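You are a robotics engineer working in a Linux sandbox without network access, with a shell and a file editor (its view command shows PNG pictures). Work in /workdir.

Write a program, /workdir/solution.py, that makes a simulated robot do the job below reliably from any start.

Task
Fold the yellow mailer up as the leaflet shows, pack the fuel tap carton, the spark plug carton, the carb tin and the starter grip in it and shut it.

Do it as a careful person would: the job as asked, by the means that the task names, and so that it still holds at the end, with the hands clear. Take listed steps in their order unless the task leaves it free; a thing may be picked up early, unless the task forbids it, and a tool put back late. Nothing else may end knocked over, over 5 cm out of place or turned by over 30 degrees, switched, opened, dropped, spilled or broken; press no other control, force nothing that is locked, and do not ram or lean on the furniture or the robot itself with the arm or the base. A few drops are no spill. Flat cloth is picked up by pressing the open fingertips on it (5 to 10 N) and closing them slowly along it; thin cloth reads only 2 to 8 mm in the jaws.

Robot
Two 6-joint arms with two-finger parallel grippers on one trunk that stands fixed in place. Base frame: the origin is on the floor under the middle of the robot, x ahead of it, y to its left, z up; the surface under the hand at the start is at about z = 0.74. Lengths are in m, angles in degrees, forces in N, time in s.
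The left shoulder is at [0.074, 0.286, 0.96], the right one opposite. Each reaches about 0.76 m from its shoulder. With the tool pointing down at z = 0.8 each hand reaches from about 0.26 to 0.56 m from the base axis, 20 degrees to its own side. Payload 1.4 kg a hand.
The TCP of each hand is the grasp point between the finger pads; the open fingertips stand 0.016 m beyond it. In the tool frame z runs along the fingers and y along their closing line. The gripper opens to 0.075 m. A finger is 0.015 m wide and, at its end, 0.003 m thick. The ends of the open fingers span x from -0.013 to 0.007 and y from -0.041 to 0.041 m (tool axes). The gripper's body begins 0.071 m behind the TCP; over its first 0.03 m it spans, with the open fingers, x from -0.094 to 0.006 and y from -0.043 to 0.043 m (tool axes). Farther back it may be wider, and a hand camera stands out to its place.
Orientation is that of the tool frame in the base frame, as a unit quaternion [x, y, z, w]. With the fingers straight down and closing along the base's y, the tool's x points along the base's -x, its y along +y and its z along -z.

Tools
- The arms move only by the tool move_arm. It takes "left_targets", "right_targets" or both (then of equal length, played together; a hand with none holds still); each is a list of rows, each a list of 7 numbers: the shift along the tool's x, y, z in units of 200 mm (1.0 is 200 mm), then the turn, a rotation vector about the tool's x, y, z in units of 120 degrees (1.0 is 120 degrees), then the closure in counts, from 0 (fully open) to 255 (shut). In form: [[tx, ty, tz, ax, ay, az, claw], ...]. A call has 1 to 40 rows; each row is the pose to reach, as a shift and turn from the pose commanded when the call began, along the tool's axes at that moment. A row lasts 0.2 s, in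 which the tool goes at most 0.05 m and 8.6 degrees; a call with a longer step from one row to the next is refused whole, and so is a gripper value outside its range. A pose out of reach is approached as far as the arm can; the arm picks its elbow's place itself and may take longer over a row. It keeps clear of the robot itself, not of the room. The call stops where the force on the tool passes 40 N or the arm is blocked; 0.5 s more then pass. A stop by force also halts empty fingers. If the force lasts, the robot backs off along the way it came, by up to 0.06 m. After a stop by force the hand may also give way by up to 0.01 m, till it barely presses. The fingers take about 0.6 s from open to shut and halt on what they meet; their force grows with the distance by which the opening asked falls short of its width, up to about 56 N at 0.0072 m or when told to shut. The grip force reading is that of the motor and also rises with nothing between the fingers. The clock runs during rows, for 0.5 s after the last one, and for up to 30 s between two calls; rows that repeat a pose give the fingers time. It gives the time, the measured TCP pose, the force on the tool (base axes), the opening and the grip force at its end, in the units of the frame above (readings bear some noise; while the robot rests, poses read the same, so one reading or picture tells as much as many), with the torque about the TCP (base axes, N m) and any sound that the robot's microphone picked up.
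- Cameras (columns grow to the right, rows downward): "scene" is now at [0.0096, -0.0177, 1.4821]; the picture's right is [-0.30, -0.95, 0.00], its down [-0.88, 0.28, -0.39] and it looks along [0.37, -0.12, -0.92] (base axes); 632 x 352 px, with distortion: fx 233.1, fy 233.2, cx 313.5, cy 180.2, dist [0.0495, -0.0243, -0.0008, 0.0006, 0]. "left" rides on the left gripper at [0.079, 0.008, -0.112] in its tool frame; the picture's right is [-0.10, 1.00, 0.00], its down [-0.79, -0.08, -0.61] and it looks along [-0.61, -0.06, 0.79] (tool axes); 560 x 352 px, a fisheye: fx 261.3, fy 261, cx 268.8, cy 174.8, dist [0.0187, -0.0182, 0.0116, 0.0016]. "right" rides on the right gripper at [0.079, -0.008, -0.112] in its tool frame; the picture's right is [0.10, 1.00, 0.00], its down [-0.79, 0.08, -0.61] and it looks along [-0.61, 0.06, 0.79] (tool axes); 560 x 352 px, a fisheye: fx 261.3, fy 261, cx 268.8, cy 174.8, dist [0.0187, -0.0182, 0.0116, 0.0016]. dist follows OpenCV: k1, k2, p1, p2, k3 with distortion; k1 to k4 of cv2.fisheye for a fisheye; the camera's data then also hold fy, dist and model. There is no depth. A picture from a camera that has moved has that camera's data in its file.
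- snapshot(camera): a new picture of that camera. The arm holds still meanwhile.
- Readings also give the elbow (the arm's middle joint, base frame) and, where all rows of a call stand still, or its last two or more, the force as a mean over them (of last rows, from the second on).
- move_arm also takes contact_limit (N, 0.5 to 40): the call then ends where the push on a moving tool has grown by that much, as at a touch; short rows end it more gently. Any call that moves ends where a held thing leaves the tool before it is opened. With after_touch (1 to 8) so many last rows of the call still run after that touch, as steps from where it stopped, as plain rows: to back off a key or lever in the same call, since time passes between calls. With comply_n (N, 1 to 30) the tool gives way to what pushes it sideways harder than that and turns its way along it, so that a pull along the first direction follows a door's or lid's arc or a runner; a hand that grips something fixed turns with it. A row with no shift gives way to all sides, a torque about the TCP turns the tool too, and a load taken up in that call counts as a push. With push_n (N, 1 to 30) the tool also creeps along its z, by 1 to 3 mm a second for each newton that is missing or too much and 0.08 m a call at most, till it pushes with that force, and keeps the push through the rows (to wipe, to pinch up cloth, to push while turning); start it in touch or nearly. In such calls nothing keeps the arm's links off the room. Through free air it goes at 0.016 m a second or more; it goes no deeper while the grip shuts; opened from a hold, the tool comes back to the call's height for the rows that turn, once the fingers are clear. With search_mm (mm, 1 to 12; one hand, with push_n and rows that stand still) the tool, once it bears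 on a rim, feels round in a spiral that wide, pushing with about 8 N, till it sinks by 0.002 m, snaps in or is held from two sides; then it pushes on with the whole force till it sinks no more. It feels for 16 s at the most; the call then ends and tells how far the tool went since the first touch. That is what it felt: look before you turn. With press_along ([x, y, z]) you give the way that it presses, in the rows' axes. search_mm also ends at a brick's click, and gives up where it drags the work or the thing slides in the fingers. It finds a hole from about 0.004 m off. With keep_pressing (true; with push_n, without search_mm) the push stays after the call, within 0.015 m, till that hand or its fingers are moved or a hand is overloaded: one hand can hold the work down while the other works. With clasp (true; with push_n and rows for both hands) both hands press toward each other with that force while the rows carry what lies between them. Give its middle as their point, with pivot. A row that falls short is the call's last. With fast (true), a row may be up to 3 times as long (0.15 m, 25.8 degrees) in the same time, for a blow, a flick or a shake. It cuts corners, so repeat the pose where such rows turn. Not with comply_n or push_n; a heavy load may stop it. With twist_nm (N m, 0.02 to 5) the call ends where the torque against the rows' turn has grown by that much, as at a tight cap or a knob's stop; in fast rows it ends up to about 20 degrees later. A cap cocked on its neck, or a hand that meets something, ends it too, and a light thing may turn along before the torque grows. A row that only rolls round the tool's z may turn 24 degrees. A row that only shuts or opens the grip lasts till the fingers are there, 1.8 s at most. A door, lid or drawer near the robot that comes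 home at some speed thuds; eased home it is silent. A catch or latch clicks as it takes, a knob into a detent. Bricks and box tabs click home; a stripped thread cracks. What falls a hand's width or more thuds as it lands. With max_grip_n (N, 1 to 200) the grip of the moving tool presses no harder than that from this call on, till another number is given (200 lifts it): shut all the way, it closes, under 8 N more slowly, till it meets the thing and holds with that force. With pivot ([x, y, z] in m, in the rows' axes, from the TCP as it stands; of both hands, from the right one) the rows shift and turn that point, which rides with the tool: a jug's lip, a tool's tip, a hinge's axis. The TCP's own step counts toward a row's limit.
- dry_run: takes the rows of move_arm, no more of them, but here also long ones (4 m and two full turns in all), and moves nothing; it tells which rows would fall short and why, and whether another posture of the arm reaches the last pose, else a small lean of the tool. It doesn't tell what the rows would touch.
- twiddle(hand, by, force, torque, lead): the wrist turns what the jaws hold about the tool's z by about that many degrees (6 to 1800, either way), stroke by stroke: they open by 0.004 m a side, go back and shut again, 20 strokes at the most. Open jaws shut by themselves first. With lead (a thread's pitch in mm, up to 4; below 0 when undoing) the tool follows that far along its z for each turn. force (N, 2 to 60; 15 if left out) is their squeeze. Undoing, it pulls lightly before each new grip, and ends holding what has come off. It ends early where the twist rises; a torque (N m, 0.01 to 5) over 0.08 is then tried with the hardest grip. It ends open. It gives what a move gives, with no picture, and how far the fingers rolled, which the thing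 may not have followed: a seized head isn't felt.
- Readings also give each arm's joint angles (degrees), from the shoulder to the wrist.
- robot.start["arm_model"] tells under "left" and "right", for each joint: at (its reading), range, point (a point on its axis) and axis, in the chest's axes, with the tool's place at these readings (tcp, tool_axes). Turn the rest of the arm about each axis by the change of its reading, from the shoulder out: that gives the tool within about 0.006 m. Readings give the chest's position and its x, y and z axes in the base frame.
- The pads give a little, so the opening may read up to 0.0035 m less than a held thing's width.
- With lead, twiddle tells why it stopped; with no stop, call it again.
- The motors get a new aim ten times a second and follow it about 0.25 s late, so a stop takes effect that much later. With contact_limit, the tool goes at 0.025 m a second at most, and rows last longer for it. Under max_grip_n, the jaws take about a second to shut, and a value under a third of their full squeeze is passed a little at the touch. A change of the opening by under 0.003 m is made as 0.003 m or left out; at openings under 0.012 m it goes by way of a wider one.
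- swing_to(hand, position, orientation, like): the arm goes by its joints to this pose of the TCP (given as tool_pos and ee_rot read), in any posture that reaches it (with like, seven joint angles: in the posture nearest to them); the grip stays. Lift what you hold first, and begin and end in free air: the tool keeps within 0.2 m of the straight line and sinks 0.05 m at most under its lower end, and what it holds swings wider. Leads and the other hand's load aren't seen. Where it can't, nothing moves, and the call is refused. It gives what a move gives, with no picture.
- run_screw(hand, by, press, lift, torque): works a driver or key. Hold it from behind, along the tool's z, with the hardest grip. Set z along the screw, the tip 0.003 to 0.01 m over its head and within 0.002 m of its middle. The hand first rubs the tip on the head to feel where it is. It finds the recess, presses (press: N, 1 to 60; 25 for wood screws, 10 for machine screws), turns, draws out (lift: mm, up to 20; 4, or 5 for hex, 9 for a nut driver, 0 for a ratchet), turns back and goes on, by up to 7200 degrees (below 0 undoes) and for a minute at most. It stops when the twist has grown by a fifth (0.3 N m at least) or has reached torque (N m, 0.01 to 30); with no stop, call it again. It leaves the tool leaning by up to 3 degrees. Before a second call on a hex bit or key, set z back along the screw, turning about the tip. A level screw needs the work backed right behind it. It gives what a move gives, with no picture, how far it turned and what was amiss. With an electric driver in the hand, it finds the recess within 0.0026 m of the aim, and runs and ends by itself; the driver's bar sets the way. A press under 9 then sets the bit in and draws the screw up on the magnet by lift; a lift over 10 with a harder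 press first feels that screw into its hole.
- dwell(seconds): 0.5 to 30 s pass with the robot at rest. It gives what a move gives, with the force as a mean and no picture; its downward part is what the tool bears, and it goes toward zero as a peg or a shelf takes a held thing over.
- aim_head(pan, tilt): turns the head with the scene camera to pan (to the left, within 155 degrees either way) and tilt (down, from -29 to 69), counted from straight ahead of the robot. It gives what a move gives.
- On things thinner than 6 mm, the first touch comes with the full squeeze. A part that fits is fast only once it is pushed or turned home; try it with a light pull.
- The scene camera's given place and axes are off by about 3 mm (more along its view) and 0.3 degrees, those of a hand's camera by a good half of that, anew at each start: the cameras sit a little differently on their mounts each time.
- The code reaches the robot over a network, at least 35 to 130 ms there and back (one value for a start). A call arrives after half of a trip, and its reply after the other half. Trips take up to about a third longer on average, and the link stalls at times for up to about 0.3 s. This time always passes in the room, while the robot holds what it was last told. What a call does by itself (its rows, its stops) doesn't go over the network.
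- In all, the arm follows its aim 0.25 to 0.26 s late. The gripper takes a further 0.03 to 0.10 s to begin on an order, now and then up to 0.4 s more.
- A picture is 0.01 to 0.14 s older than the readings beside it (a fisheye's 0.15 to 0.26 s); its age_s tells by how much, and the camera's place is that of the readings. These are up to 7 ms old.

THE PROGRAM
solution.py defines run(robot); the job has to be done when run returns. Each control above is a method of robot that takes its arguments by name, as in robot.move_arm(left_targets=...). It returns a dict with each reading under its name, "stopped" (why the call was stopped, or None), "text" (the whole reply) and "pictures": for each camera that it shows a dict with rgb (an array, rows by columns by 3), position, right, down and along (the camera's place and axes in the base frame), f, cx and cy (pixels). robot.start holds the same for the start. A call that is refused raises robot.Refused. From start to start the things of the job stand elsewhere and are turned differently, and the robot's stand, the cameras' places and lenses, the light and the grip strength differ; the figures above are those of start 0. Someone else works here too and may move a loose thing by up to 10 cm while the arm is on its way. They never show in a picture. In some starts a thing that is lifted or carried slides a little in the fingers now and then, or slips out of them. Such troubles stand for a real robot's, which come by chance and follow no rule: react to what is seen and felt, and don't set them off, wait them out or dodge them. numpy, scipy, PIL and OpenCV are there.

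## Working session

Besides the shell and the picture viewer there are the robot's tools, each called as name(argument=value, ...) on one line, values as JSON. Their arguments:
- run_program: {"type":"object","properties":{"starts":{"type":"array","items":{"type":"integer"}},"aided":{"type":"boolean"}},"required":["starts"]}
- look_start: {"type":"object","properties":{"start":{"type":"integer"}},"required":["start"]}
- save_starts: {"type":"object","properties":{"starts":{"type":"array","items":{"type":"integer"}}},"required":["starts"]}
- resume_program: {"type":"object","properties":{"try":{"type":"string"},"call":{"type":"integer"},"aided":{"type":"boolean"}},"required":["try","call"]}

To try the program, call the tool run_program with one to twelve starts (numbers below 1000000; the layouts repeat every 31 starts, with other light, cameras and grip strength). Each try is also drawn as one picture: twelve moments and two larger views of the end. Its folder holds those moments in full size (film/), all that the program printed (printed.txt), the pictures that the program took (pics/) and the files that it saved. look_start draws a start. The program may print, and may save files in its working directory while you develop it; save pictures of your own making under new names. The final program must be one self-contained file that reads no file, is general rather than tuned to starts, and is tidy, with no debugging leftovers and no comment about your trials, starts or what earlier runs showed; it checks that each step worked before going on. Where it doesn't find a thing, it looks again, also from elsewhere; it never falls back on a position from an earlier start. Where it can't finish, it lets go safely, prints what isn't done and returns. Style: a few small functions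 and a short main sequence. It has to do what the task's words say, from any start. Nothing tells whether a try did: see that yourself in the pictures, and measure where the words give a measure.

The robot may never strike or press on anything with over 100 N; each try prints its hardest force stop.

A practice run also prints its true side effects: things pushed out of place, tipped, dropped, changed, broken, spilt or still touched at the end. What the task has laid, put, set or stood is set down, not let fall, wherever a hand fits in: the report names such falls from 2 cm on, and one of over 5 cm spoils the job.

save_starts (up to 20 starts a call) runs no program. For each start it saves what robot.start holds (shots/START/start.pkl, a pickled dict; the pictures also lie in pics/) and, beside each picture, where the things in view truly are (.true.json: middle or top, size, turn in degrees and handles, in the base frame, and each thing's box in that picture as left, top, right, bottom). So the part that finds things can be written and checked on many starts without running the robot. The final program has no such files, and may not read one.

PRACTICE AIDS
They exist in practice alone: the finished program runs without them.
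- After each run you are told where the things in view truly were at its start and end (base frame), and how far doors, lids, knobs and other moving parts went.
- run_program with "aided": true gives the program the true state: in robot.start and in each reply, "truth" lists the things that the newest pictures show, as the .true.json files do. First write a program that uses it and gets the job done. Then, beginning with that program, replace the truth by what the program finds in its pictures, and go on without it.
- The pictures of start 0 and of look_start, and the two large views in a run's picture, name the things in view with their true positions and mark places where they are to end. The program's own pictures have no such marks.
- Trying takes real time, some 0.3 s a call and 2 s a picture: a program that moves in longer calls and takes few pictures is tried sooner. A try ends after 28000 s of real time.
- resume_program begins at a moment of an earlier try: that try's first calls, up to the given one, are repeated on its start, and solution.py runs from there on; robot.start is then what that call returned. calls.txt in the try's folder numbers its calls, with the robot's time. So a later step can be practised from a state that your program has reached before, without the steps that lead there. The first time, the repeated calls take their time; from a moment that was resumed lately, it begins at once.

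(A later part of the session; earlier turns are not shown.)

```bash
cd /workdir; cat s/a_geom.py s/b_arm.py s/c_box.py
```

```text
import itertools
import re
from collections import namedtuple
from contextlib import suppress

import cv2
import numpy as np
from scipy import ndimage
from scipy.linalg import block_diag
from scipy.spatial.transform import Rotation

# Lengths are in mm and angles in degrees; a pose is a 4x4 matrix.
EX, EY, EZ = np.eye(3)
SIDE = {'left': 1, 'right': -1}
BOTH = LEFT, RIGHT = 1, -1


class Trouble(Exception):
    """A step did not work."""


def unit(v):
    v = np.asarray(v, float)
    return v / (np.linalg.norm(v, axis=-1, keepdims=True) + 1e-12)


def frame(rot=np.eye(3), at=(0, 0, 0)):
    pose = np.eye(4)
    pose[:3, :3], pose[:3, 3] = rot, at
    return pose


def shift(x=0, y=0, z=0):
    return frame(at=(x, y, z))


def turn(axis, angle, about=(0, 0, 0)):
    rot = cv2.Rodrigues(np.asarray(axis, float) * np.radians(angle))[0]
    return frame(rot, about - rot @ np.asarray(about, float))


def inv(pose):
    return frame(pose[:3, :3].T, -pose[:3, :3].T @ pose[:3, 3])


def apply(pose, points):
    return np.asarray(points, float) @ pose[:3, :3].T + pose[:3, 3]


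def rotvec(rot):
    return Rotation.from_matrix(rot).as_rotvec(degrees=True)


def gap(a, b):
    """Shift and turn (a rotation vector) that take pose a to pose b."""
    return np.r_[b[:3, 3] - a[:3, 3], rotvec(b[:3, :3] @ a[:3, :3].T)]


def nudge(pose, step):
    return frame(turn(step[3:], 1)[:3, :3] @ pose[:3, :3], pose[:3, 3] + step[:3])


def twist(axis, about, at):
    """What one degree about an axis does to a pose at a point."""
    return np.r_[np.radians(np.cross(axis, at - about)), axis]


def on_table(x, y, yaw=0):
    return shift(x, y, 740) @ turn(EZ, yaw)


def place_of(pose):
    """The x, y and yaw of something that lies on the table."""
    return np.r_[pose[:2, 3], np.degrees(np.arctan2(pose[1, 0], pose[0, 0]))]


TABLE = on_table(0, 0)


class Arm:
    """One arm's kinematics, and a model of how its true pose differs from its readings."""
    JOINTS = [0, 1, 3, 4, 5, 6]
    STIFFNESS = np.array([80, 80, 80, 10, 10, 10])
    MIDDLE = np.array([30, 40, 90, 40, 90, 0])
    # Expected size of: joint offsets, joint gains, sag per N m, base tilt, base shift, camera shift, camera turn.
    SPREAD = np.r_[0.7, 1.5, 1.5, 4, 1.5, 1.5, [0.5] * 6, 0.1, 0.15, 0.6, 0.6, 0.5, 1, 12, 4, 4, [1.5] * 3, [0.25] * 3]

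    def __init__(self, start, name):
        model, chest = start['arm_model'][name], np.array(start['chest position'])
        self.name, self.side = name, SIDE[name]
        self.at, self.range, self.axes = (np.array(model[k])[self.JOINTS] for k in ('at', 'range', 'axis'))
        self.axes = unit(self.axes)
        self.points = 1000 * (np.array(model['point'])[self.JOINTS] + chest)
        self.home = frame(Rotation.from_matrix(np.transpose(model['tool_axes'])).as_matrix(), 1000 * (model['tcp'] + chest))
        self.error = np.zeros(len(self.SPREAD))
        self.read(start)
        self.set_aim((self.q, np.zeros(3), self.width))
        self.mount = inv(self.reading) @ camera_pose(start['pictures'][name])

    def read(self, reply):
        name = self.name
        self.reading = frame(Rotation.from_quat(reply[name + '_ee_rot']).as_matrix(), 1000 * np.array(reply[name + '_tool_pos']))
        self.angles, self.width = list(reply[name + '_joint angles']), 1000 * reply[name + '_grip_width']
        self.q = self.solve(self.reading, np.array(self.angles)[self.JOINTS], self.nominal)[0]

    def nominal(self, q):
        """The tool's pose at these joint angles, with each joint's place and axis."""
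        pose, points, axes = np.eye(4), [], []
        for point, axis, angle in zip(self.points, self.axes, q - self.at):
            points.append(apply(pose, point))
            axes.append(pose[:3, :3] @ axis)
            pose = pose @ turn(axis, angle, point)
        return pose @ self.home, np.array(points), np.array(axes)

    def joint_terms(self, q):
        """How each offset, gain and sag coefficient enters the joint angles."""
        tool, points, axes = self.nominal(q)
        masses = np.array([1.4, 1.0, 0.8, 0.7])
        centres = np.array([points[1:3].mean(0), points[2:4].mean(0), points[3::2].mean(0), apply(tool, [0, 0, -110])])
        torque = [np.cross(masses[i:] @ (centres[i:] - points[i + 1]), -0.0098 * EZ) @ axes[i + 1] for i in range(4)]
        return np.c_[np.eye(6), np.diag((q - self.MIDDLE) / 57), np.eye(6)[:, 1:5] * torque]

    def actual(self, q):
        """Like nominal, for where the arm truly is at these readings."""
        error = self.error
        tool, points, axes = self.nominal(q + self.joint_terms(q) @ error[:16])
        base = shift(*error[18:21]) @ turn([*error[16:18], 0], 1, self.points[0])
        return base @ tool, apply(base, points), axes @ base[:3, :3].T

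    def camera(self, q):
        """The hand camera's true pose, and its change with each term of the error."""
        tool, points, axes = self.actual(q)
        pose = tool @ self.mount @ nudge(np.eye(4), self.error[21:])
        at, rot = pose[:3, 3], pose[:3, :3]
        joints = np.array([twist(a, p, at) for a, p in zip(axes, points)]).T
        return pose, np.c_[joints @ self.joint_terms(q), twist(EX, points[0], at), twist(EY, points[0], at),
                           np.eye(6)[:, :3], np.kron(np.eye(2), rot)]

    def solve(self, pose, q, forward):
        """Joint angles near q that give this pose, and by how much they miss it."""
        weight = np.array([1, 1, 1, 3, 3, 3])
        for _ in range(40):
            tool, points, axes = forward(q)
            miss = gap(tool, pose) * weight
            if np.linalg.norm(miss) < 0.03:
                break
            jac = np.c_[np.radians(np.cross(axes, tool[:3, 3] - points)), axes].T * weight[:, None]
            step = jac.T @ np.linalg.solve(jac @ jac.T + 0.01 * np.eye(6), miss)
            q = np.clip(q + step * min(1, 25 / np.abs(step).max()), *self.range.T)
        return q, np.linalg.norm(miss)

    def tips(self, q):
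        return self.actual(q)[0] @ shift(z=16)

    def reach(self, tips, q, slack=15):
        """Joint angles near q that truly bring the fingertips to this pose; to get far, the hand may lean by slack."""
        axis = unit(np.cross(tips[:3, 2], tips[:3, 3] - self.points[1]))
        for lean in np.arange(0, slack + 1, 1.5):
            found, miss = self.solve(turn(axis, lean, tips[:3, 3]) @ tips @ shift(z=-16), q, self.actual)
            if miss < 1 and found[2] > 18:
                return found
        raise Trouble(f'the {self.name} hand cannot reach {tips[:3, 3].round()}')

    def pressing(self, q, force):
        """The pose to command so that the soft joints push with this force at q, as far as they can without a stop."""
        tool, points, axes = self.actual(q)
        torque = np.cross(axes, apply(tool, [0, 0, 16]) - points) @ force / 1000
        bend = np.degrees(torque / self.STIFFNESS)
        trail = np.linalg.norm(np.radians(bend) @ np.cross(axes, tool[:3, 3] - points))
        return self.nominal(q + bend * 108 / max(trail, 108))[0]

    def set_aim(self, aim):
        self.aim, self.command = aim, self.pressing(*aim[:2])

    def targets(self, aims):
        """The rows of move_arm for these aims."""
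        steps = [(inv(self.command) @ self.pressing(q, force), opening) for q, force, opening in aims]
        return [np.r_[step[:3, 3] / 200, rotvec(step[:3, :3]) / 120, np.clip(255 - 3.4 * opening, 0, 255)].tolist()
                for step, opening in steps]

    # Balls (x, y, z, radius) that outline a finger, half of the hand, the wrist and the forearm.
    BALLS = [np.array(b, float) for b in (
        [(8, 5, 14, 4), (4, 14, -5, 5), (8, 17, -36, 9), (-27, 13, -23, 6), (-62, 26, -53, 8), (4, 22, -64, 11), (-93, 19, -72, 9)],
        [(-88, 29, -97, 9), (-6, 44, -91, 8), (-50, 36, -110, 12), (-43, 0, -140, 28), (-44, 0, -175, 33),
         (104, 6, -120, 9), (90, 6, -136, 11), (80, 8, -112, 10), (48, 0, -108, 11)],
        [(73, -12, -3, 24), (68, -12, 32, 23), (2, 16, 56, 34), (9, -17, 54, 36), (-64, 6, -5, 26)],
        [(-20, 0, 13, 44), (18, 0, 50, 35), (12, 0, 100, 37), (20, 0, 150, 35), (20, 0, 200, 35)])]

    def outline(self, joints, opening):
        """Balls that outline the hand, wrist and forearm, from the result of nominal or actual."""
        tool, points, axes = joints
        wrist, mirror = apply(tool, [-44, 0, -166]), np.diag([1, -1, 1, 1])
        back, fore = unit(points[3] - wrist), unit(points[2] - points[3])
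        finger = shift(0, opening / 2)
        frames = [(tool @ finger, 0), (tool @ mirror @ finger, 0), (tool, 1), (tool @ mirror, 1),
                  (frame(np.c_[axes[4], axes[3], back], wrist), 2), (frame(np.c_[np.cross(axes[3], fore), axes[3], fore], points[3]), 3)]
        return np.vstack([np.c_[apply(f, self.BALLS[i][:, :3]), self.BALLS[i][:, 3]] for f, i in frames])


def apart(a, b):
    """The clearance between two sets of balls."""
    return (np.linalg.norm(a[:, None, :3] - b[:, :3], axis=2) - a[:, 3:] - b[:, 3]).min()


def off_stand(balls):
    """The clearance between balls and the beam that the arms stand on."""
    return (np.hypot(np.maximum(balls[:, 0] - 152, 0), balls[:, 2] - np.clip(balls[:, 2], 797, 863)) - balls[:, 3]).min()


def camera_pose(picture):
    axes = np.transpose([picture[k] for k in ('right', 'down', 'along')])
    return frame(Rotation.from_matrix(axes).as_matrix(), 1000 * np.asarray(picture['position']))


def mirrored(points):
    return [(x, -y) for x, y in points[::-1]]


def blank_panels():
    """Each panel's parent, a point on its crease, the way it extends from there, and its outline, in the flat blank.

    The blank's x runs from the front wall to the lid and its y to the left; side is 1 (left) or -1 (right).
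    """
    def whole(half):
        return half + mirrored(half)

    panels = {'base': (None, None, None, whole([(66.5, 108.2), (-66.5, 108.2)])),
              'front': ('base', (-66.5, 0), -EX, whole([(-66.5, 104.9), (-129.5, 104.9), (-129.5, 12), (-121, 8.5), (-117.5, 0.1)])),
              'back': ('base', (66.5, 0), EX, whole([(129.5, 104.9), (66.5, 104.9)])),
              'lid': ('back', (129.5, 0), EX, whole([(259.5, 97.4), (129.5, 97.4)])),
              'tuck': ('lid', (259.5, 0), EX, whole([(316.5, 74.5), (311.2, 87.2), (298.5, 92.5), (259.5, 92.5)]))}
    ear = [(126, 104.9), (126, 143), (110, 167.2), (74, 167.2), (70, 163), (70, 104.9)]
    inner = [(63.5, 178.1), (60.5, 238.3), (47, 238.3), (46, 241), (24.5, 241), (23.5, 238.3)]
    inner += [(-x, y) for x, y in inner[::-1]]
    wing = [(255, 97.4), (235, 151.5), (183, 151.5), (150, 128), (135, 110), (131, 97.4)]
    for side in (1, -1):
        for name, parent, crease, outline in (
                ('front ear', 'front', 104.9, [(-x, y) for x, y in ear[::-1]]), ('back ear', 'back', 104.9, ear),
                ('outer', 'base', 108.2, [(67, 108.2), (67, 171.2), (-67, 171.2), (-67, 108.2)]),
                ('top', ('outer', side), 171.2, [(65, 171.2), (65, 178.1), (-65, 178.1), (-65, 171.2)]),
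                ('inner', ('top', side), 178.1, inner), ('wing', 'lid', 97.4, wing)):
            panels[name, side] = (parent, (0, side * crease), side * EY, outline if side > 0 else mirrored(outline))
    return panels


PANELS = blank_panels()


def panel_poses(angles):
    """Where each panel of the flat blank goes when the creases stand at these angles."""
    poses = {'base': np.eye(4)}
    for name, (parent, crease, way, _) in list(PANELS.items())[1:]:
        poses[name] = poses[parent] @ turn(np.cross(way, EZ), angles.get(name, 0), (*crease, 1.5))
    return poses
```

```bash
cd /workdir; cat s/d_eye.py s/e_rig.py
```

```text
class View:
    """A picture, sorted into yellow card, wood and the rest."""

    def __init__(self, picture):
        self.picture, self.pose = picture, camera_pose(picture)
        self.red, self.green, self.blue = np.log(cv2.GaussianBlur(picture['rgb'].astype(np.float32), (0, 0), 0.7) + 4).transpose(2, 0, 1)
        warmth = self.red - self.blue
        self.black = (self.red < 4.5) & (warmth < 2.65 - self.red / 2) & (warmth > -0.25) & (abs(self.red - self.green - 0.15) < 0.35)
        self.warm = (warmth > 0.45) & (self.red - self.green > -0.1) & (self.red > 3.1)
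        self.yellow = 2.3 * self.green - 1.3 * self.red - self.blue - 0.44
        self.vote = (np.clip(5 * self.yellow, -1, 1) * (self.warm & ~self.black))[::2, ::2]
        self.hidden = np.zeros_like(self.warm)

    def hide(self, balls):
        """Marks the part of the picture that these balls span."""
        ends = balls[:, None, :3] + 1.5 * balls[:, None, 3:] * np.r_[np.eye(3), -np.eye(3)]
        hull = cv2.convexHull(self.project(ends.reshape(-1, 3)).astype(np.int32))
        self.hidden = cv2.fillConvexPoly(np.uint8(self.hidden), hull, 1) > 0

    def project(self, points):
        x, y, z = np.moveaxis(apply(inv(self.pose), points), -1, 0)
        lens = self.picture
        if lens['model'] == 'fisheye':
            radius = np.hypot(x, y) + 1e-9
            angle = np.arctan2(radius, z)
            scale = angle * np.polyval([*lens['dist'][::-1], 1], np.minimum(angle, 1.3) ** 2) / radius
            u, v = x * scale, y * scale
        else:
            k1, k2, p1, p2, k3 = lens['dist']
            x, y = x / np.maximum(z, 1), y / np.maximum(z, 1)
            square = np.minimum(x * x + y * y, 3)
            scale = np.polyval([k3, k2, k1, 1], square)
            u, v = x * scale + 2 * p1 * x * y + p2 * (square + 2 * x * x), y * scale + p1 * (square + 2 * y * y) + 2 * p2 * x * y
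        return np.stack([lens['f'] * u + lens['cx'], lens['fy'] * v + lens['cy']], -1)

    def silhouette(self, rims):
        """The mailer's panels drawn at half the picture's size."""
        mask = np.zeros(self.vote.shape, np.uint8)
        for pixels in np.split(self.project(rims), RIM_ENDS):
            cv2.fillPoly(mask, [np.round(8 * pixels).astype(np.int32)], 1, shift=4)
        return mask

    def edges(self, rims, axes, reach):
        """Where the mailer's outline meets the wood: which rim points, their miss in pixels, and its change with their place."""
        middle = (rims + rims[RIM_NEXT]) / 2
        along = unit(rims[RIM_NEXT] - rims)
        pixels = self.project(middle)
        slopes = self.project(middle[:, None] + np.eye(3)) - pixels[:, None]
        normal = unit(np.einsum('ni,nij->nj', along, slopes)) @ [[0, 1], [-1, 0]]
        slope = np.einsum('nij,nj->ni', slopes, normal)
        outward = np.sign((np.cross(along, axes) * slope).sum(1))[:, None]
        normal, slope = normal * outward, slope * outward
        pixels = pixels + normal * 1.5 * np.abs((axes * slope).sum(1))[:, None]
        free = np.flatnonzero(sample(self.silhouette(rims), (pixels + 4 * normal) / 2, 0, 1) == 0)
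        steps = np.arange(-reach - 3, reach + 4)
        line = pixels[free, None] + steps[:, None] * normal[free, None]
        yellow, warm = sample(self.yellow, line), sample(self.warm, line, 0)
        inside, before, after, outside = yellow[:, 1:-6], yellow[:, 3:-4], yellow[:, 4:-3], yellow[:, 6:-1]
        found = (before > 0) & (after <= 0) & (inside > 0.05) & (outside < -0.05) & (inside - outside > 0.3)
        found &= warm[:, :-7] & warm[:, 4:-3] & warm[:, 7:]
        miss = np.where(found, steps[3:-4] + before / np.maximum(before - after, 1e-6), np.inf)
        miss = np.take_along_axis(miss, np.abs(miss).argmin(1)[:, None], 1)[:, 0]
        seen = np.isfinite(miss)
        return free[seen], miss[seen], slope[free[seen]]


def sample(image, pixels, order=1, beyond=0):
    return ndimage.map_coordinates(image, [pixels[..., 1], pixels[..., 0]], order=order, cval=beyond)


def rim(outline):
    corners = np.array(outline, float)
    return np.vstack([np.linspace(a, b, int(np.linalg.norm(b - a) / 7) + 1, endpoint=False)
                      for a, b in zip(corners, np.roll(corners, -1, 0))])


def lineage(name):
    return [] if name == 'base' else [name] + lineage(PANELS[name][0])


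CREASES = list(PANELS)[1:]
RIMS = [np.pad(rim(panel[3]), ((0, 0), (0, 1)), constant_values=1.5) for panel in PANELS.values()]
RIM_PANEL = np.repeat(np.arange(len(RIMS)), [len(points) for points in RIMS])
RIM_ENDS = np.flatnonzero(np.diff(RIM_PANEL)) + 1
RIM_NEXT = np.concatenate([np.roll(part, -1) for part in np.split(np.arange(len(RIM_PANEL)), RIM_ENDS)])
MOVED_BY = np.array([[crease in lineage(name) for crease in CREASES] for name in PANELS])[RIM_PANEL]


class Tracker:
    """A Kalman filter for the errors of both arms and of the scene camera, the mailer's place and its creases' angles.

    It fits the outline of the mailer's panels to that of the yellow card in the pictures.
    """
    ERRORS = {'left': slice(0, 27), 'right': slice(27, 54), 'scene': slice(54, 60)}
    PLACE, ANGLES = slice(60, 63), slice(63, 79)

    def __init__(self, arms):
        self.arms = {arm.name: arm for arm in arms}
        self.state = np.zeros(79)
        self.cov = np.diag(np.r_[Arm.SPREAD, Arm.SPREAD, 3, 3, 4, [0.3] * 3, np.zeros(19)] ** 2)
        for arm in arms:
            arm.error = self.state[self.ERRORS[arm.name]]

    @property
    def box(self):
        return on_table(*self.state[self.PLACE])

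    @property
    def angles(self):
        return dict(zip(CREASES, self.state[self.ANGLES]))

    def expect(self, index, value, spread):
        """Forgets what was known of a part of the state."""
        self.state[index] = value
        self.cov[index], self.cov[:, index] = 0, 0
        self.cov[index, index] = np.diag(np.square(spread))

    def mailer(self):
        """The panels' rim points with their normals, and a point on each crease with its axis."""
        poses = [self.box @ pose for pose in panel_poses(self.angles).values()]
        creases = [(apply(pose, (*at, 1.5)), pose[:3, :3] @ np.cross(way, EZ))
                   for pose, (_, at, way, _) in zip(poses[1:], list(PANELS.values())[1:])]
        return np.vstack(list(map(apply, poses, RIMS))), np.array(poses)[RIM_PANEL, :3, 2], np.array(creases)

    def camera(self, name, view):
        """The camera's true pose, and its change with each term of its error."""
        if name in self.arms:
            return self.arms[name].camera(self.arms[name].q)
        given = camera_pose(view.picture)
        return given @ nudge(np.eye(4), self.state[self.ERRORS[name]]), np.kron(np.eye(2), given[:3, :3])

    def score(self, views):
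        rims = self.mailer()[0]
        return sum((view.silhouette(rims) * view.vote).sum() for view in views.values())

    def fit(self, views, reaches=(30, 24, 18, 12, 8, 6, 4, 3, 3)):
        """Brings the state into line with the pictures; gives its new covariance and the number of edge points that fit."""
        prior = np.r_[self.state, np.zeros(6 * len(views))]
        state, wobble = prior.copy(), np.tile([0.8] * 3 + [0.2] * 3, len(views))
        certainty = np.linalg.inv(block_diag(self.cov + 1e-6 * np.eye(79), np.diag(wobble ** 2)))
        for reach in reaches:
            rims, normals, creases = self.mailer()
            matrix, vector, count = certainty.copy(), certainty @ (prior - state), 0
            for number, (name, view) in enumerate(views.items()):
                own = slice(79 + 6 * number, 85 + 6 * number)
                pose, change = self.camera(name, view)
                view.pose = nudge(pose, state[own])
                which, miss, slope = view.edges(rims, normals, reach if name in self.arms else max(3, reach // 2))
                points = (rims + rims[RIM_NEXT])[which] / 2
                jac = np.zeros((len(which), len(state)))
                jac[:, own] = -np.c_[slope, np.radians(np.cross(points - pose[:3, 3], slope))]
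                jac[:, self.ERRORS[name]] = jac[:, own] @ change
                jac[:, self.PLACE] = np.c_[slope[:, :2], np.radians(np.cross(points - self.box[:3, 3], slope)[:, 2])]
                lever = np.cross(creases[:, 1], points[:, None] - creases[:, 0])
                jac[:, self.ANGLES] = np.radians(np.einsum('nci,ni->nc', lever, slope)) * MOVED_BY[which]
                noise = 0.5 + (slope ** 2).sum(1) + (reach / 6) ** 2
                weight = 1 / (noise + miss ** 2)
                matrix += jac.T * weight @ jac
                vector += jac.T @ (weight * miss)
                count += (miss ** 2 < noise).sum()
            state += np.linalg.solve(matrix, vector)
            self.state[:] = state[:79]
        return np.linalg.inv(matrix)[:79, :79], count

    def scan(self, views, index, values, cost):
        """Sets terms of the state to those of the values that explain the pictures best."""
        scores = []
        for value in values:
            self.state[index] = value
            scores.append(self.score(views))
        self.state[index] = values[np.argmax(scores - cost)]

    def find(self, view):
        """Looks for the mailer all over the table in the scene picture."""
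        card = ndimage.binary_opening(top_view(view, [view.yellow * view.warm], GRID)[0] > 0, iterations=2)
        blobs, count = ndimage.label(card)
        if not count:
            raise Trouble('the mailer is not in sight')
        spot = GRID[blobs == np.bincount(blobs[card]).argmax()].mean(0)[:2]
        self.scan({'scene': view}, self.PLACE, [(*spot - turn(EZ, yaw)[:2, 0] * ahead, yaw)
                                                for yaw in range(-180, 180, 10) for ahead in (0, 30, 60, 90)], np.zeros(1))
        self.expect(self.PLACE, self.state[self.PLACE], (30, 30, 10))

    def misfit(self, views):
        """The share of the mailer's silhouette in which the pictures show bare wood."""
        rims = self.mailer()[0]
        votes = np.concatenate([view.vote[view.silhouette(rims) > 0] for view in views.values()])
        return (votes < -0.5).sum() / max(1, (votes != 0).sum())

    def calibrate(self, views):
        """Learns the errors of arms and cameras from pictures of the flat blank."""
        self.cov[self.PLACE, self.PLACE] += np.diag([0.01, 0.01, 0.001])
        self.cov, _ = self.fit(views)

    def track(self, views, box, expected):
        """Finds the mailer near this place, with these creases near their expected angles and the others as they were."""
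        self.cov = np.zeros_like(self.cov)
        angles = [expected.get(name, angle) for name, angle in self.angles.items()]
        self.expect(self.ANGLES, angles, [20 if name in expected else 2 for name in CREASES])
        self.expect(self.PLACE, place_of(box), (10, 10, 5))
        self.settle(views, expected)
        if self.misfit(views) > 0.08:
            near, score = self.state.copy(), self.score(views)
            self.state[self.ANGLES] = angles
            self.find(views['scene'])
            self.settle(views, expected)
            if self.score(views) < 1.05 * score:
                self.state[:] = near

    def settle(self, views, expected):
        self.fit(views, (24, 16, 10))
        for index, name in enumerate(CREASES, self.ANGLES.start):
            if name in expected:
                values = np.arange(-10, 150, 5)
                self.scan(views, index, values, np.abs(values - expected[name]) / 2)
        self.fit(views, (12, 8, 6, 4, 3, 3))


def grid(x, y, length, width, step):
    """Points on the table round (x, y)."""
    rows, columns = np.mgrid[-length / 2:length / 2:step, -width / 2:width / 2:step]
    return np.stack([x + rows, y + columns, 0 * rows + TABLE[2, 3]], -1)


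def top_view(view, images, points):
    """What these images of a view show at these points."""
    pixels = view.project(points)
    return np.array([sample(np.float32(image), pixels) for image in images])


GRID = grid(460, 0, 620, 1160, 3)


MIRROR = np.diag([1., -1, 1, 1])
Tip = namedtuple('Tip', 'pose opening force')


def tip(x, y, z, yaw=0, pitch=0, lean=0, opening=0, finger=0, force=(0, 0, 0)):
    """A way point of the right hand's fingertips; the left hand takes its mirror image.

    Pitch points the fingers away from the camera's side, lean towards +y. With finger (-1 or 1) the place is that of
    one open finger. Force (N) is what the tips are to push with.
    """
    pose = shift(x, y, z) @ turn(EZ, yaw) @ turn(EX, lean) @ turn(EY, 180 - pitch) @ shift(0, -finger * opening / 2)
    return Tip(pose, opening, np.array(force, float))


def moved(point, x=0, y=0, z=0, opening=None):
    """A way point shifted, and without its push."""
    return Tip(shift(x, y, z) @ point.pose, point.opening if opening is None else opening, np.zeros(3))


class Rig:
    """Moves the two arms through way points, and keeps what is known of the table."""

    def __init__(self, robot):
        self.robot = robot
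        self.arms = {side: Arm(robot.start, name) for name, side in SIDE.items()}
        self.eye = Tracker(self.arms.values())
        self.box, self.angles = TABLE, self.eye.angles
        self.places, self.room, self.edge, self.adrift = {}, None, None, set()
        self.holder, self.clicks, self.latched = None, 0, set()

    def place(self, side, point, base=None):
        """A way point, given in the mailer's frame or another, in the robot's frame."""
        base = self.box if base is None else base
        if side == LEFT:
            point = Tip(MIRROR @ point.pose @ MIRROR, point.opening, point.force * [1, -1, 1])
        return Tip(base @ point.pose, point.opening, base[:3, :3] @ point.force)

    def aim(self, side):
        """The way point that this hand was last sent to."""
        arm = self.arms[side]
        q, force, opening = arm.aim
        return self.place(side, Tip(inv(self.box) @ arm.tips(q), opening, force @ self.box[:3, :3]), np.eye(4))

    def where(self, side):
        """The fingertips' place in the mailer's frame, mirrored for the left hand."""
        arm = self.arms[side]
        return (inv(self.box) @ arm.tips(arm.q))[:3, 3] * [1, -side, 1]

    def plan(self, ways, pace, straight):
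        """For each row, each arm's joint angles, force and opening."""
        last = {side: self.arms[side].aim for side in ways}
        rows = []
        for points in zip(*ways.values()):
            goals = dict(zip(ways, points))
            ends = {side: self.arms[side].reach(goals[side].pose, last[side][0]) for side in ways}
            starts = {side: self.arms[side].tips(last[side][0]) for side in ways}
            count = 1
            for side, goal in goals.items():
                step = gap(starts[side], goal.pose)
                count = max(count, np.linalg.norm(step[:3]) / pace, np.linalg.norm(step[3:]) / min(6, pace),
                            np.abs(ends[side] - last[side][0]).max() / 6, np.linalg.norm(goal.force - last[side][1]) * 4 / pace)
            for share in np.linspace(0, 1, int(np.ceil(count)) + 1)[1:]:
                row = {}
                for side, goal in goals.items():
                    q, force, opening = (a + (b - a) * share for a, b in zip(last[side], (ends[side], goal.force, goal.opening)))
                    if straight:
                        q = self.arms[side].reach(nudge(starts[side], gap(starts[side], goal.pose) * share), q)
                    row[side] = q, force, opening
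                rows.append(row)
            last = rows[-1]
        return rows

    def play(self, rows, **options):
        """Sends the rows. A stop takes the push off both hands; where only something slid out of the jaws, they go on."""
        while rows:
            part = rows[:40]
            targets = {self.arms[side].name + '_targets': self.arms[side].targets([row[side] for row in part]) for side in part[0]}
            reply = self.robot.move_arm(**targets, **options)
            self.clicks += reply['text'].count('click')
            if 'as far as the arm can' in reply['text']:
                self.adrift.update(part[0])
            stop = reply['stopped'] or ''
            at = re.search(r'row (\d+)', stop)
            done = min(int(at[1]), len(part)) if at else len(part)
            aims = {side: part[done - 1].get(side, arm.aim) for side, arm in self.arms.items()}
            for side, arm in self.arms.items():
                arm.read(reply)
                arm.set_aim((arm.q, np.zeros(3), aims[side][2]) if stop else aims[side])
            for side in BOTH if stop else ():
                self.anchor(side)
            if stop and 'left the tool' not in stop:
                raise Trouble(f'the arm stopped: {stop}')
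            if stop:
                self.play([{side: [a + (b - a) * share for a, b in zip(arm.aim, aims[side])] for side, arm in self.arms.items()}
                           for share in (0.25, 0.5, 0.75, 1)])
            rows = rows[done:]

    def move(self, ways, pace=8, base=None, straight=True, **options):
        """Takes the hands (a dict by side) through their way points, at pace mm a row."""
        ways = {side: [self.place(side, point, base) for point in way] for side, way in ways.items()}
        self.play(self.plan(ways, pace, straight), **options)

    def go(self, sides, *way, **options):
        """Takes one hand, or both as mirror images, along straight lines."""
        self.move({int(side): way for side in np.ravel(sides)}, **options)

    def travel(self, sides, *way, **options):
        self.go(sides, *way, pace=30, straight=False, **options)

    def lift(self, side, height=80):
        self.go(side, moved(self.aim(side)), moved(self.aim(side), z=height), pace=15)

    def park(self, sides=BOTH):
        """Takes hands to where their cameras overlook the mailer."""
        self.travel(sides, tip(0, -275, 150, yaw=45, pitch=25, lean=10), base=on_table(350, self.box[1, 3]))
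        for side in self.adrift.intersection(np.ravel(sides)):
            self.anchor(side)

    def anchor(self, side):
        """Sends a hand to its way point outright. Rows are relative, so a stop or a row that fell short leaves it off."""
        arm = self.arms[side]
        self.adrift.add(side)
        with suppress(self.robot.Refused):
            arm.read(self.robot.swing_to(hand=arm.name, position=(arm.command[:3, 3] / 1000).tolist(), like=arm.angles,
                                         orientation=Rotation.from_matrix(arm.command[:3, :3]).as_quat().tolist()))
            self.adrift.discard(side)

    def insist(self, side):
        """Sends a hand on by as much as it trails its way point."""
        aim = self.aim(side)
        self.go(side, aim._replace(pose=shift(*np.clip(aim.pose[:3, 3] - self.where(side), -25, 25)) @ aim.pose), pace=4)

    def wait(self, seconds=0.5):
        reply = self.robot.dwell(seconds=seconds)
        for arm in self.arms.values():
            arm.read(reply)

    def pictures(self, *cameras):
        self.wait()
        views = {name: View(self.robot.snapshot(camera=name)['pictures'][name]) for name in cameras}
        for name, view in views.items():
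            view.pose = self.eye.camera(name, view)[0]
            if name in SIDE:
                arm = self.arms[SIDE[name]]
                view.hide(arm.outline(arm.actual(arm.q), arm.aim[2])[:14])
        return views

    def look(self, expected=()):
        """Measures the mailer's place and angles; expected holds those of the creases that have been worked."""
        unloaded = [arm.name for arm in self.arms.values() if np.linalg.norm(arm.aim[1]) < 4]
        self.eye.track(self.pictures('scene', *unloaded), self.box, dict(expected))
        self.box, self.angles = self.eye.box, self.eye.angles

    def clearance(self, points):
        """How far these points lie from the leaflet and whatever else leans back at the far side of the table."""
        feet = points[:, :2] - np.outer(points[:, 2] - TABLE[2, 3], (0.3, 0))
        return ndimage.map_coordinates(self.room, (feet - GRID[0, 0, :2]).T / 3, order=1, mode='nearest')
```

```bash
cd /workdir; cat s/f_items.py s/g_flat.py
```

```text
def blue(view):
    return view.red - view.blue < -0.1


def black(view):
    return view.black & ~ndimage.binary_dilation(ndimage.binary_opening(blue(view)), iterations=7)


# Each item's colour in a picture, how much of it has that colour, the points (x, y) that it covers, its size along y
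# and z, and its place in the mailer (x, y, its tilt towards the lid and the hand's yaw).
Item = namedtuple('Item', 'name colour share covers width height slot')
ITEMS = [Item('fuel tap carton', lambda view: view.red - view.green < -0.2, 0.35,
              lambda x, y: (abs(x) < 33) & (abs(y) < 21), 42, 22, (20, -48, -5, 90)),
         Item('carb tin', lambda view: view.red - view.green > 0.8, 0.7,
              lambda x, y: np.hypot(x, y) < 24.5, 49, 19, (-34, -44, 0, 0)),
         Item('starter grip', black, 0.8,
              lambda x, y: (abs(x) < np.where(y < 0, 38, 10)) & (abs(y) < 20), 40, 19, (22, 44, -6, 90)),
         Item('spark plug carton', blue, 0.35,
              lambda x, y: (abs(x) < 44) & (abs(y) < 12), 24, 22, (-25, 42, 3, 90))]
TIN = ITEMS[1]


def spot(item, views, points):
    """How well the item fits the pictures on this patch of table (1 at best), and where."""
    step = points[1, 0, 0] - points[0, 0, 0]
    points = points + EZ * item.height / 2
    disc = cv2.getStructuringElement(cv2.MORPH_ELLIPSE, (int(9 / step) * 2 + 1,) * 2)
    shown, bare, seen = 0, 0, 0
    for view in views:
        colour, warm, visible = top_view(view, np.array([item.colour(view), view.warm, ~view.hidden]) & ~view.hidden, points) > 0.5
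        colour = cv2.morphologyEx(np.uint8(colour), cv2.MORPH_CLOSE, disc)
        shown, bare, seen = shown + colour, bare + warm * (1 - colour), seen + (visible | colour)
    solid = cv2.GaussianBlur(np.float32((seen - bare) / (seen + bare + 1e-6)), (0, 0), 2 / step)
    coloured = np.float32(shown / (seen + 1e-6) / item.share)
    span = np.arange(-(63 // step), 63 // step + 1) * step
    best = 0, None
    for yaw in np.arange(0, 360, 2 * step):
        inside = np.uint8(item.covers(*np.moveaxis(np.dstack(np.meshgrid(span, span, indexing='ij')) @ turn(EZ, yaw)[:2, :2], -1, 0)))
        around = cv2.dilate(inside, disc, iterations=2) - inside
        fit = cv2.filter2D(solid, -1, inside / inside.sum() - around / around.sum())
        fit *= np.minimum(cv2.filter2D(coloured, -1, inside / inside.sum()), 1) ** 2
        if fit.max() > best[0]:
            best = fit.max(), on_table(*points[fit > 0.995 * fit.max()].mean(0)[:2], yaw)
    return best


ASIDE = tip(280, -420, 210)
OUTLOOKS = [ASIDE, tip(300, -340, 170, yaw=-35), tip(310, -260, 170, yaw=10, pitch=5), tip(300, -330, 150, yaw=75, pitch=5)]


def search(rig, item):
    """Looks for an item all over the table, from several places."""
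    views = []
    for outlook in OUTLOOKS:
        rig.travel(BOTH, outlook, base=TABLE)
        views += rig.pictures('scene', 'left', 'right').values()
    fit, place = spot(item, views, GRID)
    if fit < 0.08:
        raise Trouble(f'the {item.name} is not in sight')
    rig.places[item] = place


def jaws(item, yaw, pitch, lean=0):
    """The hand round an item, in the item's frame."""
    opening = min(item.width + 32, 75)
    point = tip(0, 0, 13 + opening / 2 * abs(np.sin(np.radians(lean))), yaw, pitch, lean, opening)
    return point._replace(pose=point.pose @ shift(z=8))


def fits(rig, side, point, base):
    """Whether the hand can come down to this way point, clear of the stand and of the things at the back."""
    arm = rig.arms[side]
    q = arm.MIDDLE * [0, 1, 1, 1, 1, 0]
    for height in (0, HOVER):
        try:
            q = arm.reach(rig.place(side, moved(point, z=height), base).pose, q, slack=0)
        except Trouble:
            return False
        balls = arm.outline(arm.actual(q), point.opening)
        if min(off_stand(balls), (rig.clearance(balls) - balls[:, 3]).min()) < 8 or np.abs(q[:, None] - arm.range).min() < 5:
            return False
    return True


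HOVER = 95
# The hand's pitch, lean and skew on an item, the plainest first.
GRASPS = sorted(itertools.product((15, 0, 30, -15, 42, -30), (0, 8, -8, 15, -15), (0, 12, -12, 25, -25)),
                key=lambda grasp: abs(grasp[0] - 15) / 15 + abs(grasp[1]) / 4 + abs(grasp[2]) / 8)


def choose_grasp(rig, item):
    """A hand for an item, and its yaw, pitch and lean on it."""
    x, y, yaw = place_of(rig.places[item])
    side = LEFT if y > 0 else RIGHT
    headings = [0, 180] if item is not TIN else range(0, 360, 20)
    headings = sorted(headings, key=lambda heading: -np.cos(np.radians(heading - side * yaw)))
    for (pitch, lean, skew), heading in itertools.product(GRASPS, headings):
        if fits(rig, side, jaws(item, heading + skew, pitch, lean), rig.places[item]):
            return side, (heading + skew, pitch, lean)
    raise Trouble(f'the {item.name} is out of reach')


def sight(rig, side, item, height=0):
    """Where the hand's camera shows an item, near where it was; None if it is not there."""
    x, y, _ = place_of(rig.places[item])
    views = rig.pictures(rig.arms[side].name).values()
    for size in (180, 330):
        fit, place = spot(item, views, grid(x, y, size, size, 1.5) + EZ * height)
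        if fit > 0.35:
            return place


def find_again(rig, side, item):
    """Measures an item's place anew; tells whether it lay under the hand, as expected."""
    before, place = rig.places[item], sight(rig, side, item)
    if place is None:
        search(rig, item)
        return False
    rig.places[item] = place
    return np.linalg.norm(place[:2, 3] - before[:2, 3]) < 20


def holds(rig, side, item):
    return abs(rig.arms[side].width - item.width) < 9


def pick(rig, item):
    """Takes an item from the table; gives the hand and its way point in the item's frame."""
    for _ in range(4):
        side, grasp = choose_grasp(rig, item)
        rig.travel(side, moved(jaws(item, *grasp), z=HOVER), base=rig.places[item])
        if not find_again(rig, side, item):
            continue
        place, (side, grasp) = rig.places[item], choose_grasp(rig, item)
        point = jaws(item, *grasp)
        rig.travel(side, moved(point, z=45), base=place)
        rig.go(side, point, base=place)
        rig.wait()
        if rig.where(side)[2] < point.pose[2, 3] + 7:
            point = moved(point, opening=0)
            rig.go(side, point, base=place, max_grip_n=25)
            rig.go(side, moved(point, z=35), base=place)
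            if holds(rig, side, item):
                return side, point
            rig.go(side, moved(point, z=2), moved(jaws(item, *grasp), z=2), base=place)
        rig.lift(side, 60)
    raise Trouble(f'the {item.name} could not be picked up')


def set_down(rig, side, item, point, base):
    """Lowers the held item to this place and lets go of it there."""
    rig.go(side, moved(point, z=12), base=base, pace=12)
    rig.wait()
    rig.go(side, point._replace(force=-1.5 * EZ), base=base, pace=4)
    rig.wait()
    held, low = holds(rig, side, item), rig.where(side)[2] < point.pose[2, 3] + 12
    loose = moved(point, opening=min(rig.arms[side].width + 12, 75))
    rig.go(side, loose, base=base)
    rig.go(side, moved(loose, z=HOVER), base=base, pace=12)
    return held and low


def in_the_way(rig, item):
    return abs(rig.places[item][1, 3]) < 405


def put_aside(rig, item):
    """Moves an item out of the space that the folding needs."""
    side, point = pick(rig, item)
    others = np.array([place[:2, 3] for other, place in rig.places.items() if other is not item])
    heading = -side * np.degrees(np.arctan2(-point.pose[1, 0], -point.pose[0, 0]))
    spots = [on_table(x, side * 455, side * slant - heading) for slant in (0, 25, -25, 50, -50) for x in (335, 450, 390)]
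    spots.sort(key=lambda at: -min(110, np.linalg.norm(others - at[:2, 3], axis=1).min()))
    for at in spots:
        if fits(rig, side, point, at):
            rig.travel(side, moved(point, z=40), base=at)
            set_down(rig, side, item, point, at)
            rig.places[item] = at
            return find_again(rig, side, item)
    raise Trouble(f'there is no room for the {item.name}')


TOUR = [tip(330, -160, 120), tip(310, -210, 100, 0, 12, 50), tip(370, -190, 100, 0, 0, 58), tip(370, -210, 140, 55, 15, 22),
        tip(370, -220, 110, 90, 28, -5), tip(420, -230, 160, 90, 18, -25), tip(330, -200, 110, 90, 0, 5),
        tip(390, -230, 130, 40, 28, 10), tip(340, -150, 120, -20, 15, 25)]


def table_edge(view):
    """How near to the robot the table is plainly seen."""
    strip = grid(270, 0, 260, 500, 3)
    light = np.median(top_view(view, [view.red * view.warm], strip)[0], axis=1)
    return strip[light < light[-10:].mean() - 0.4, 0, 0].max(initial=180)


def survey(rig):
    """Looks at the flat blank from many postures, which calibrates the arms, and finds the items and the leaflet."""
    rig.travel(BOTH, ASIDE, base=TABLE)
    rig.robot.aim_head(pan=0, tilt=62)
    rig.eye.find(rig.pictures('scene')['scene'])
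    views = []
    for point in [ASIDE] + TOUR:
        rig.travel(BOTH, point, base=TABLE)
        pictures = rig.pictures('scene', 'left', 'right')
        rig.eye.calibrate(pictures)
        views.append(pictures)
    rig.box, rig.edge = rig.eye.box, min(table_edge(views[0]['scene']), rig.eye.mailer()[0][:, 0].min() + 40)
    bare = np.any([top_view(each['scene'], [each['scene'].warm], GRID)[0] > 0.5 for each in views], axis=0)
    blobs, _ = ndimage.label(~bare & (GRID[..., 0] > 480))
    rig.room = 3 * ndimage.distance_transform_edt(bare | ~np.isin(blobs, np.setdiff1d(blobs[-1], 0)))
    for item in ITEMS:
        fit, rig.places[item] = spot(item, [view for each in views for view in each.values()], GRID)
        if fit < 0.1:
            search(rig, item)


def clear_table(rig):
    for item in sorted(ITEMS, key=lambda item: -abs(rig.places[item][1, 3])):
        if in_the_way(rig, item):
            put_aside(rig, item)
    finish(rig, {})


def between(a, b, share):
    """A place of the mailer on the way from one to another."""
    middle = shift(90)
    return nudge(a @ middle, share * gap(a @ middle, b @ middle)) @ inv(middle)


def drag(rig, goal, spots, **tilt):
    """Presses a fingertip of each hand on the card at these spots of the mailer and slides it to the goal."""
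    def point(side, share, z, push=0, pull=0):
        x, y, _ = apply(between(rig.box, goal, share), spots[side])
        way = unit(apply(goal, spots[side]) - apply(rig.box, spots[side])) * [1, -side, 0]
        return tip(x, -side * y, z, force=push * (pull * way - EZ), **tilt)

    rig.move({side: [point(side, 0, 60)] for side in BOTH}, 30, TABLE, straight=False)
    rig.move({side: [point(side, 0, 12), point(side, 0, 3), point(side, 0, 3, 8.5)] for side in BOTH}, 5, TABLE)
    rig.move({side: [point(side, share, 3, 8.5, 0.45) for share in np.linspace(0, 1, 5)] for side in BOTH}, 6, TABLE)
    rig.move({side: [point(side, 1, 3, 4), point(side, 1, 3), point(side, 1, 60)] for side in BOTH}, 6, TABLE)
    rig.box = goal


def awkwardness(rig, goal):
    """How badly the flat blank would lie there for raising the back wall, and how near it would come to the leaflet."""
    yaw = place_of(goal)[2]
    rims = np.vstack(RIMS)[::3]
    gaps = [rig.clearance(apply(between(rig.box, goal, share), rims)).min() for share in np.linspace(0, 1, 5)]
    ahead = apply(goal, (-82, 20, 0))[0] - max(262, rig.edge + 30)
    return (abs(ahead) / (4 if ahead < 0 else 15) + abs(apply(goal, (90, 0, 0))[1]) / 50 + abs(yaw) / 6
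            + max(0, 20 - gaps[-1]) / 2 + max(0, min(15, gaps[0]) - min(gaps)) / 2)


def better_places(rig):
    """Clearly better places for the flat blank that one drag can reach, the best first."""
    now = place_of(rig.box)[2]
    yaws = {np.clip(yaw, now - most, now + most) for yaw in (0, 8, 16) for most in (20, 35)}
    goals = [on_table(x, y, yaw) @ shift(-90) for x in range(405, 496, 10) for y in range(0, 121, 20) for yaw in yaws]
    costs = np.array([awkwardness(rig, goal) for goal in goals])
    return [goals[i] for i in np.argsort(costs)[:(costs < awkwardness(rig, rig.box) - 2).sum()]]


FLAPS = np.array([(x, side * y, 0) for x, y in ((-98, 40), (-98, 132), (0, 200), (0, 135), (98, 132), (205, 122), (286, 40)) for side in BOTH])


def drag_spot(rig, side, goal):
    """The flap farthest to a hand's side on which it can go along to the goal, if there is one."""
    x, y, _ = apply(between(rig.box, goal, 0.5), FLAPS).T
    for flap in FLAPS[np.argsort(abs(x - 370) - side * y)[:5]]:
        ends = [apply(at, flap) for at in (rig.box, goal)]
        if all(end[0] > rig.edge + 20 and fits(rig, side, tip(end[0], -side * end[1], 3, pitch=5, lean=10), TABLE) for end in ends):
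            return flap


def square_up(rig):
    """Slides and turns the flat blank until its lid points away from the robot."""
    for _ in range(7):
        for goal in better_places(rig)[:30]:
            spots = {side: drag_spot(rig, side, goal) for side in BOTH}
            if all(at is not None for at in spots.values()):
                drag(rig, goal, spots, pitch=5, lean=10)
                finish(rig, {})
                break
        else:
            return


def hold_down(rig, x, y, force, **tilt):
    """Presses the right hand's fingertips on the card."""
    rig.travel(RIGHT, tip(x, y, 70, **tilt))
    rig.go(RIGHT, tip(x, y, 12, **tilt), tip(x, y, 2, **tilt), tip(x, y, 2, force=-force * EZ, **tilt), pace=5)


def moment(angle, rest=0):
    """The torque (N mm) that holds the front or back wall at this angle, when it would spring back to rest."""
    def fresh(angle):
        return 210 * np.interp(angle, (0, 20, 55, 180), (0, 1.4, 2.1, 2.4))

    return fresh(angle) if rest < 1 else np.clip(fresh(rest / 0.6) * (angle - rest) / (rest / 0.6 - rest), 0, fresh(angle))


def finish(rig, expected):
    """Takes the hands away from the mailer and looks at it."""
    rig.park()
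    rig.look(expected)


def bend_ear(rig):
    """Curls up the left back ear by its edge, so that a finger can get under the blank."""
    def edge(y, z, force=(0, 0, 0)):
        return tip(92, y, z, lean=15, opening=30, finger=-1, force=force)

    def bent(angle):
        cos, sin, lifting = np.cos(np.radians(angle)), np.sin(np.radians(angle)), min(1, angle / 15)
        return edge(-104.9 - 60 * cos, 1.5 + 60 * sin, (0, 4.5 * cos + lifting * sin, lifting * cos - 4.5 * sin))

    hold_down(rig, 50, 45, 16, lean=28, pitch=18, yaw=-20)
    rig.travel(LEFT, edge(-178, 40))
    rig.go(LEFT, edge(-178, 10))
    rig.go(LEFT, edge(-176, 1, (0, 0, -4)), edge(-176, 1, (0, 4, -4)), edge(-161, 1, (0, 4, -4)), edge(-165, 1, (0, 4.5, -2)),
           *map(bent, (10, 20, 30, 42)), pace=3)
    rig.wait(2)
    rig.go(LEFT, moved(bent(42)), edge(-190, 45))
    rig.lift(RIGHT)
    finish(rig, {('back ear', LEFT): 14})
    if rig.angles['back ear', LEFT] < 5:
        raise Trouble('the ear has not curled up')


def wedge(x, y, z, force=(0, 0, 0)):
    """One finger laid low, to go under the card."""
    return tip(x, y, z, pitch=12, lean=55, opening=55, finger=-1, force=force)


def start_front(rig):
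    """Creases the front wall: holds it down and lifts the rest of the blank."""
    def lifting(angle, share=1):
        pose = turn(-EY, angle, (-66.5, 0, 1.5))
        return wedge(*apply(pose, (112, -112, 2)), pose[:3, 2] * share * (moment(angle) / 178 + 0.6))

    def holding(angle, force):
        return tip(*apply(panel_poses({'front': angle})['front'], (-82, 20, 2 + angle / 12)), 90, 10, -8, force=-force * EZ)

    hold_down(rig, -82, 20, 18, yaw=90, pitch=10, lean=-8)
    rig.travel(LEFT, wedge(112, -180, 40))
    rig.go(LEFT, wedge(112, -180, 12))
    rig.go(LEFT, wedge(112, -175, 3), wedge(112, -114, 3), pace=4)
    rig.go(LEFT, *map(lifting, range(10, 71, 10)))
    rig.wait(12)
    rig.move({LEFT: [lifting(55, 0.6), lifting(40, 0.3), lifting(28, 0.2), lifting(14, 0.2), lifting(0, 0)],
              RIGHT: [holding(0, 12), holding(0, 5), holding(10, 5), holding(22, 5), holding(34, 5)]})
    rig.go(LEFT, wedge(112, -180, 5), wedge(112, -195, 40))
    rig.lift(RIGHT)
    finish(rig, {'front': 33, ('back ear', LEFT): 17})


def start_back(rig):
    """Creases the back wall from underneath."""
    def under(angle, y=-95, rest=0, push=2):
        pose = panel_poses({'back': angle})['back']
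        return wedge(*apply(pose, (118, y, 1)), pose[:3, :3] @ (0, push, moment(angle, rest) / 51.5))

    hold_down(rig, 50, 45, 16, lean=28, pitch=18, yaw=-20)
    rig.travel(LEFT, wedge(118, -182, 40))
    rig.go(LEFT, wedge(118, -182, 12))
    rig.go(LEFT, wedge(118, -178, 4), wedge(118, -130, 3), wedge(118, -105, 4, (0, 2, 0)), wedge(118, -95, 5, (0, 4, 0)),
           *map(under, (15, 30, 45, 62)), pace=4)
    rig.wait(2)
    rig.go(LEFT, under(30, -100, 30, 0), under(22, -185, 30, 0), moved(under(22, -200), z=30), pace=6)
    rig.lift(RIGHT)
    finish(rig, {'back': 30, 'lid': 0, ('back ear', LEFT): 17})


def behind_lid(angle, radius, y, rest, pull=0, lean=62, pitch=-9):
    """The fingertips behind the lid, pushing it and the back wall to this angle."""
    torque = moment(angle, rest)
    at = apply(panel_poses({'back': angle, 'lid': torque * (1 - 63 / radius) / 15})['lid'], (66.5 + radius, y, -4))
    out = unit((at - (66.5, 0, 0)) * (1, 0, 1))
    return tip(*at, pitch=pitch, lean=lean, force=np.cross(out, EY) * torque / radius - out * pull)


def raise_back(rig):
    """Pushes the back wall past upright by the lid."""
    rest = rig.angles['back']
    hold_down(rig, -18, 25, 18, yaw=90, lean=-24, pitch=22)
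    rig.travel(LEFT, behind_lid(rest - 10, 110, -185, rest))
    rig.go(LEFT, behind_lid(rest - 10, 110, -122, rest), behind_lid(rest, 110, -115, rest))
    for angle, radius, y, pull in ((35, 110, -104, 0), (50, 108, -95, 1), (65, 100, -85, 2.5), (80, 95, -75, 3),
                                   (95, 90, -70, 3), (108, 88, -70, 2)):
        if angle > rest:
            rig.go(LEFT, behind_lid(angle, radius, y, rest, pull))
    rig.insist(LEFT)
    rig.wait(10)
    rig.go(LEFT, behind_lid(92, 90, -70, 64), behind_lid(76, 95, -80, 64), behind_lid(54, 110, -95, 64), behind_lid(50, 110, -190, 64))
    rig.lift(RIGHT, 70)
    finish(rig, {'back': 62, 'lid': 2})


def overbend_back(rig):
    """Bends the back wall far enough over that it springs back to upright."""
    rest = max(58, rig.angles['back'])
    rig.travel(RIGHT, tip(0, -210, 120, lean=22))
    hold_down(rig, 20, -183, 20, lean=22)
    rig.travel(LEFT, behind_lid(rest - 12, 125, -195, rest, 0, 66, -8))
    rig.go(LEFT, behind_lid(rest - 10, 135, -70, rest, 0, 66, -8), behind_lid(rest, 135, -65, rest, 0, 66, -8))
    for angle, radius, y, pull, lean in ((80, 135, -60, 0.5, 66), (92, 125, -50, 1.5, 66), (104, 112, -40, 2.5, 62), (116, 100, -30, 3.5, 56),
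                                         (128, 90, -15, 4, 45), (138, 82, -5, 3.5, 38), (146, 78, 0, 2, 33)):
        if angle > rest:
            rig.go(LEFT, behind_lid(angle, radius, y, rest, pull, lean, -8), pace=6)
    rig.wait(30)
    rig.go(LEFT, *[behind_lid(angle, radius, y, 90, 0, lean, -8) for angle, radius, y, lean in (
        (135, 86, -5, 40), (120, 100, -25, 54), (105, 115, -40, 62), (90, 130, -65, 66), (75, 130, -90, 66), (70, 130, -190, 66))])
    rig.lift(RIGHT, 60)
    finish(rig, {'back': 86, 'lid': 2})


def work_place(rig):
    """Where the mailer is to stand for the rest of the job: straight ahead, or as far to the left as the leaflet asks."""
    places = [on_table(418, y) for y in range(0, 71, 10)]
    return next((at for at in places if rig.clearance(apply(at, [(140, -200, 0), (140, -100, 0)])).min() > 45), places[-1])


def off(rig, goal):
    miss = place_of(inv(goal) @ rig.box)
    return abs(miss[0]) > 10 or abs(miss[1]) > 15 or abs(miss[2]) > 4


def slide_to(rig, goal):
    """Slides the mailer by its two flat side walls."""
    for _ in range(3):
        if off(rig, goal):
            rig.travel(BOTH, tip(-20, -230, 110, lean=15))
            drag(rig, goal, {side: (0, side * 195, 0) for side in BOTH}, lean=15)
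            rig.travel(BOTH, tip(-30, -220, 130, lean=25))
            finish(rig, {})


def slide_to_work_place(rig):
    if not rig.holder:
        slide_to(rig, work_place(rig))


def draw_near(rig):
    x, y, yaw = place_of(rig.box)
    slide_to(rig, on_table(max(318, rig.edge + 45), y, yaw))
```

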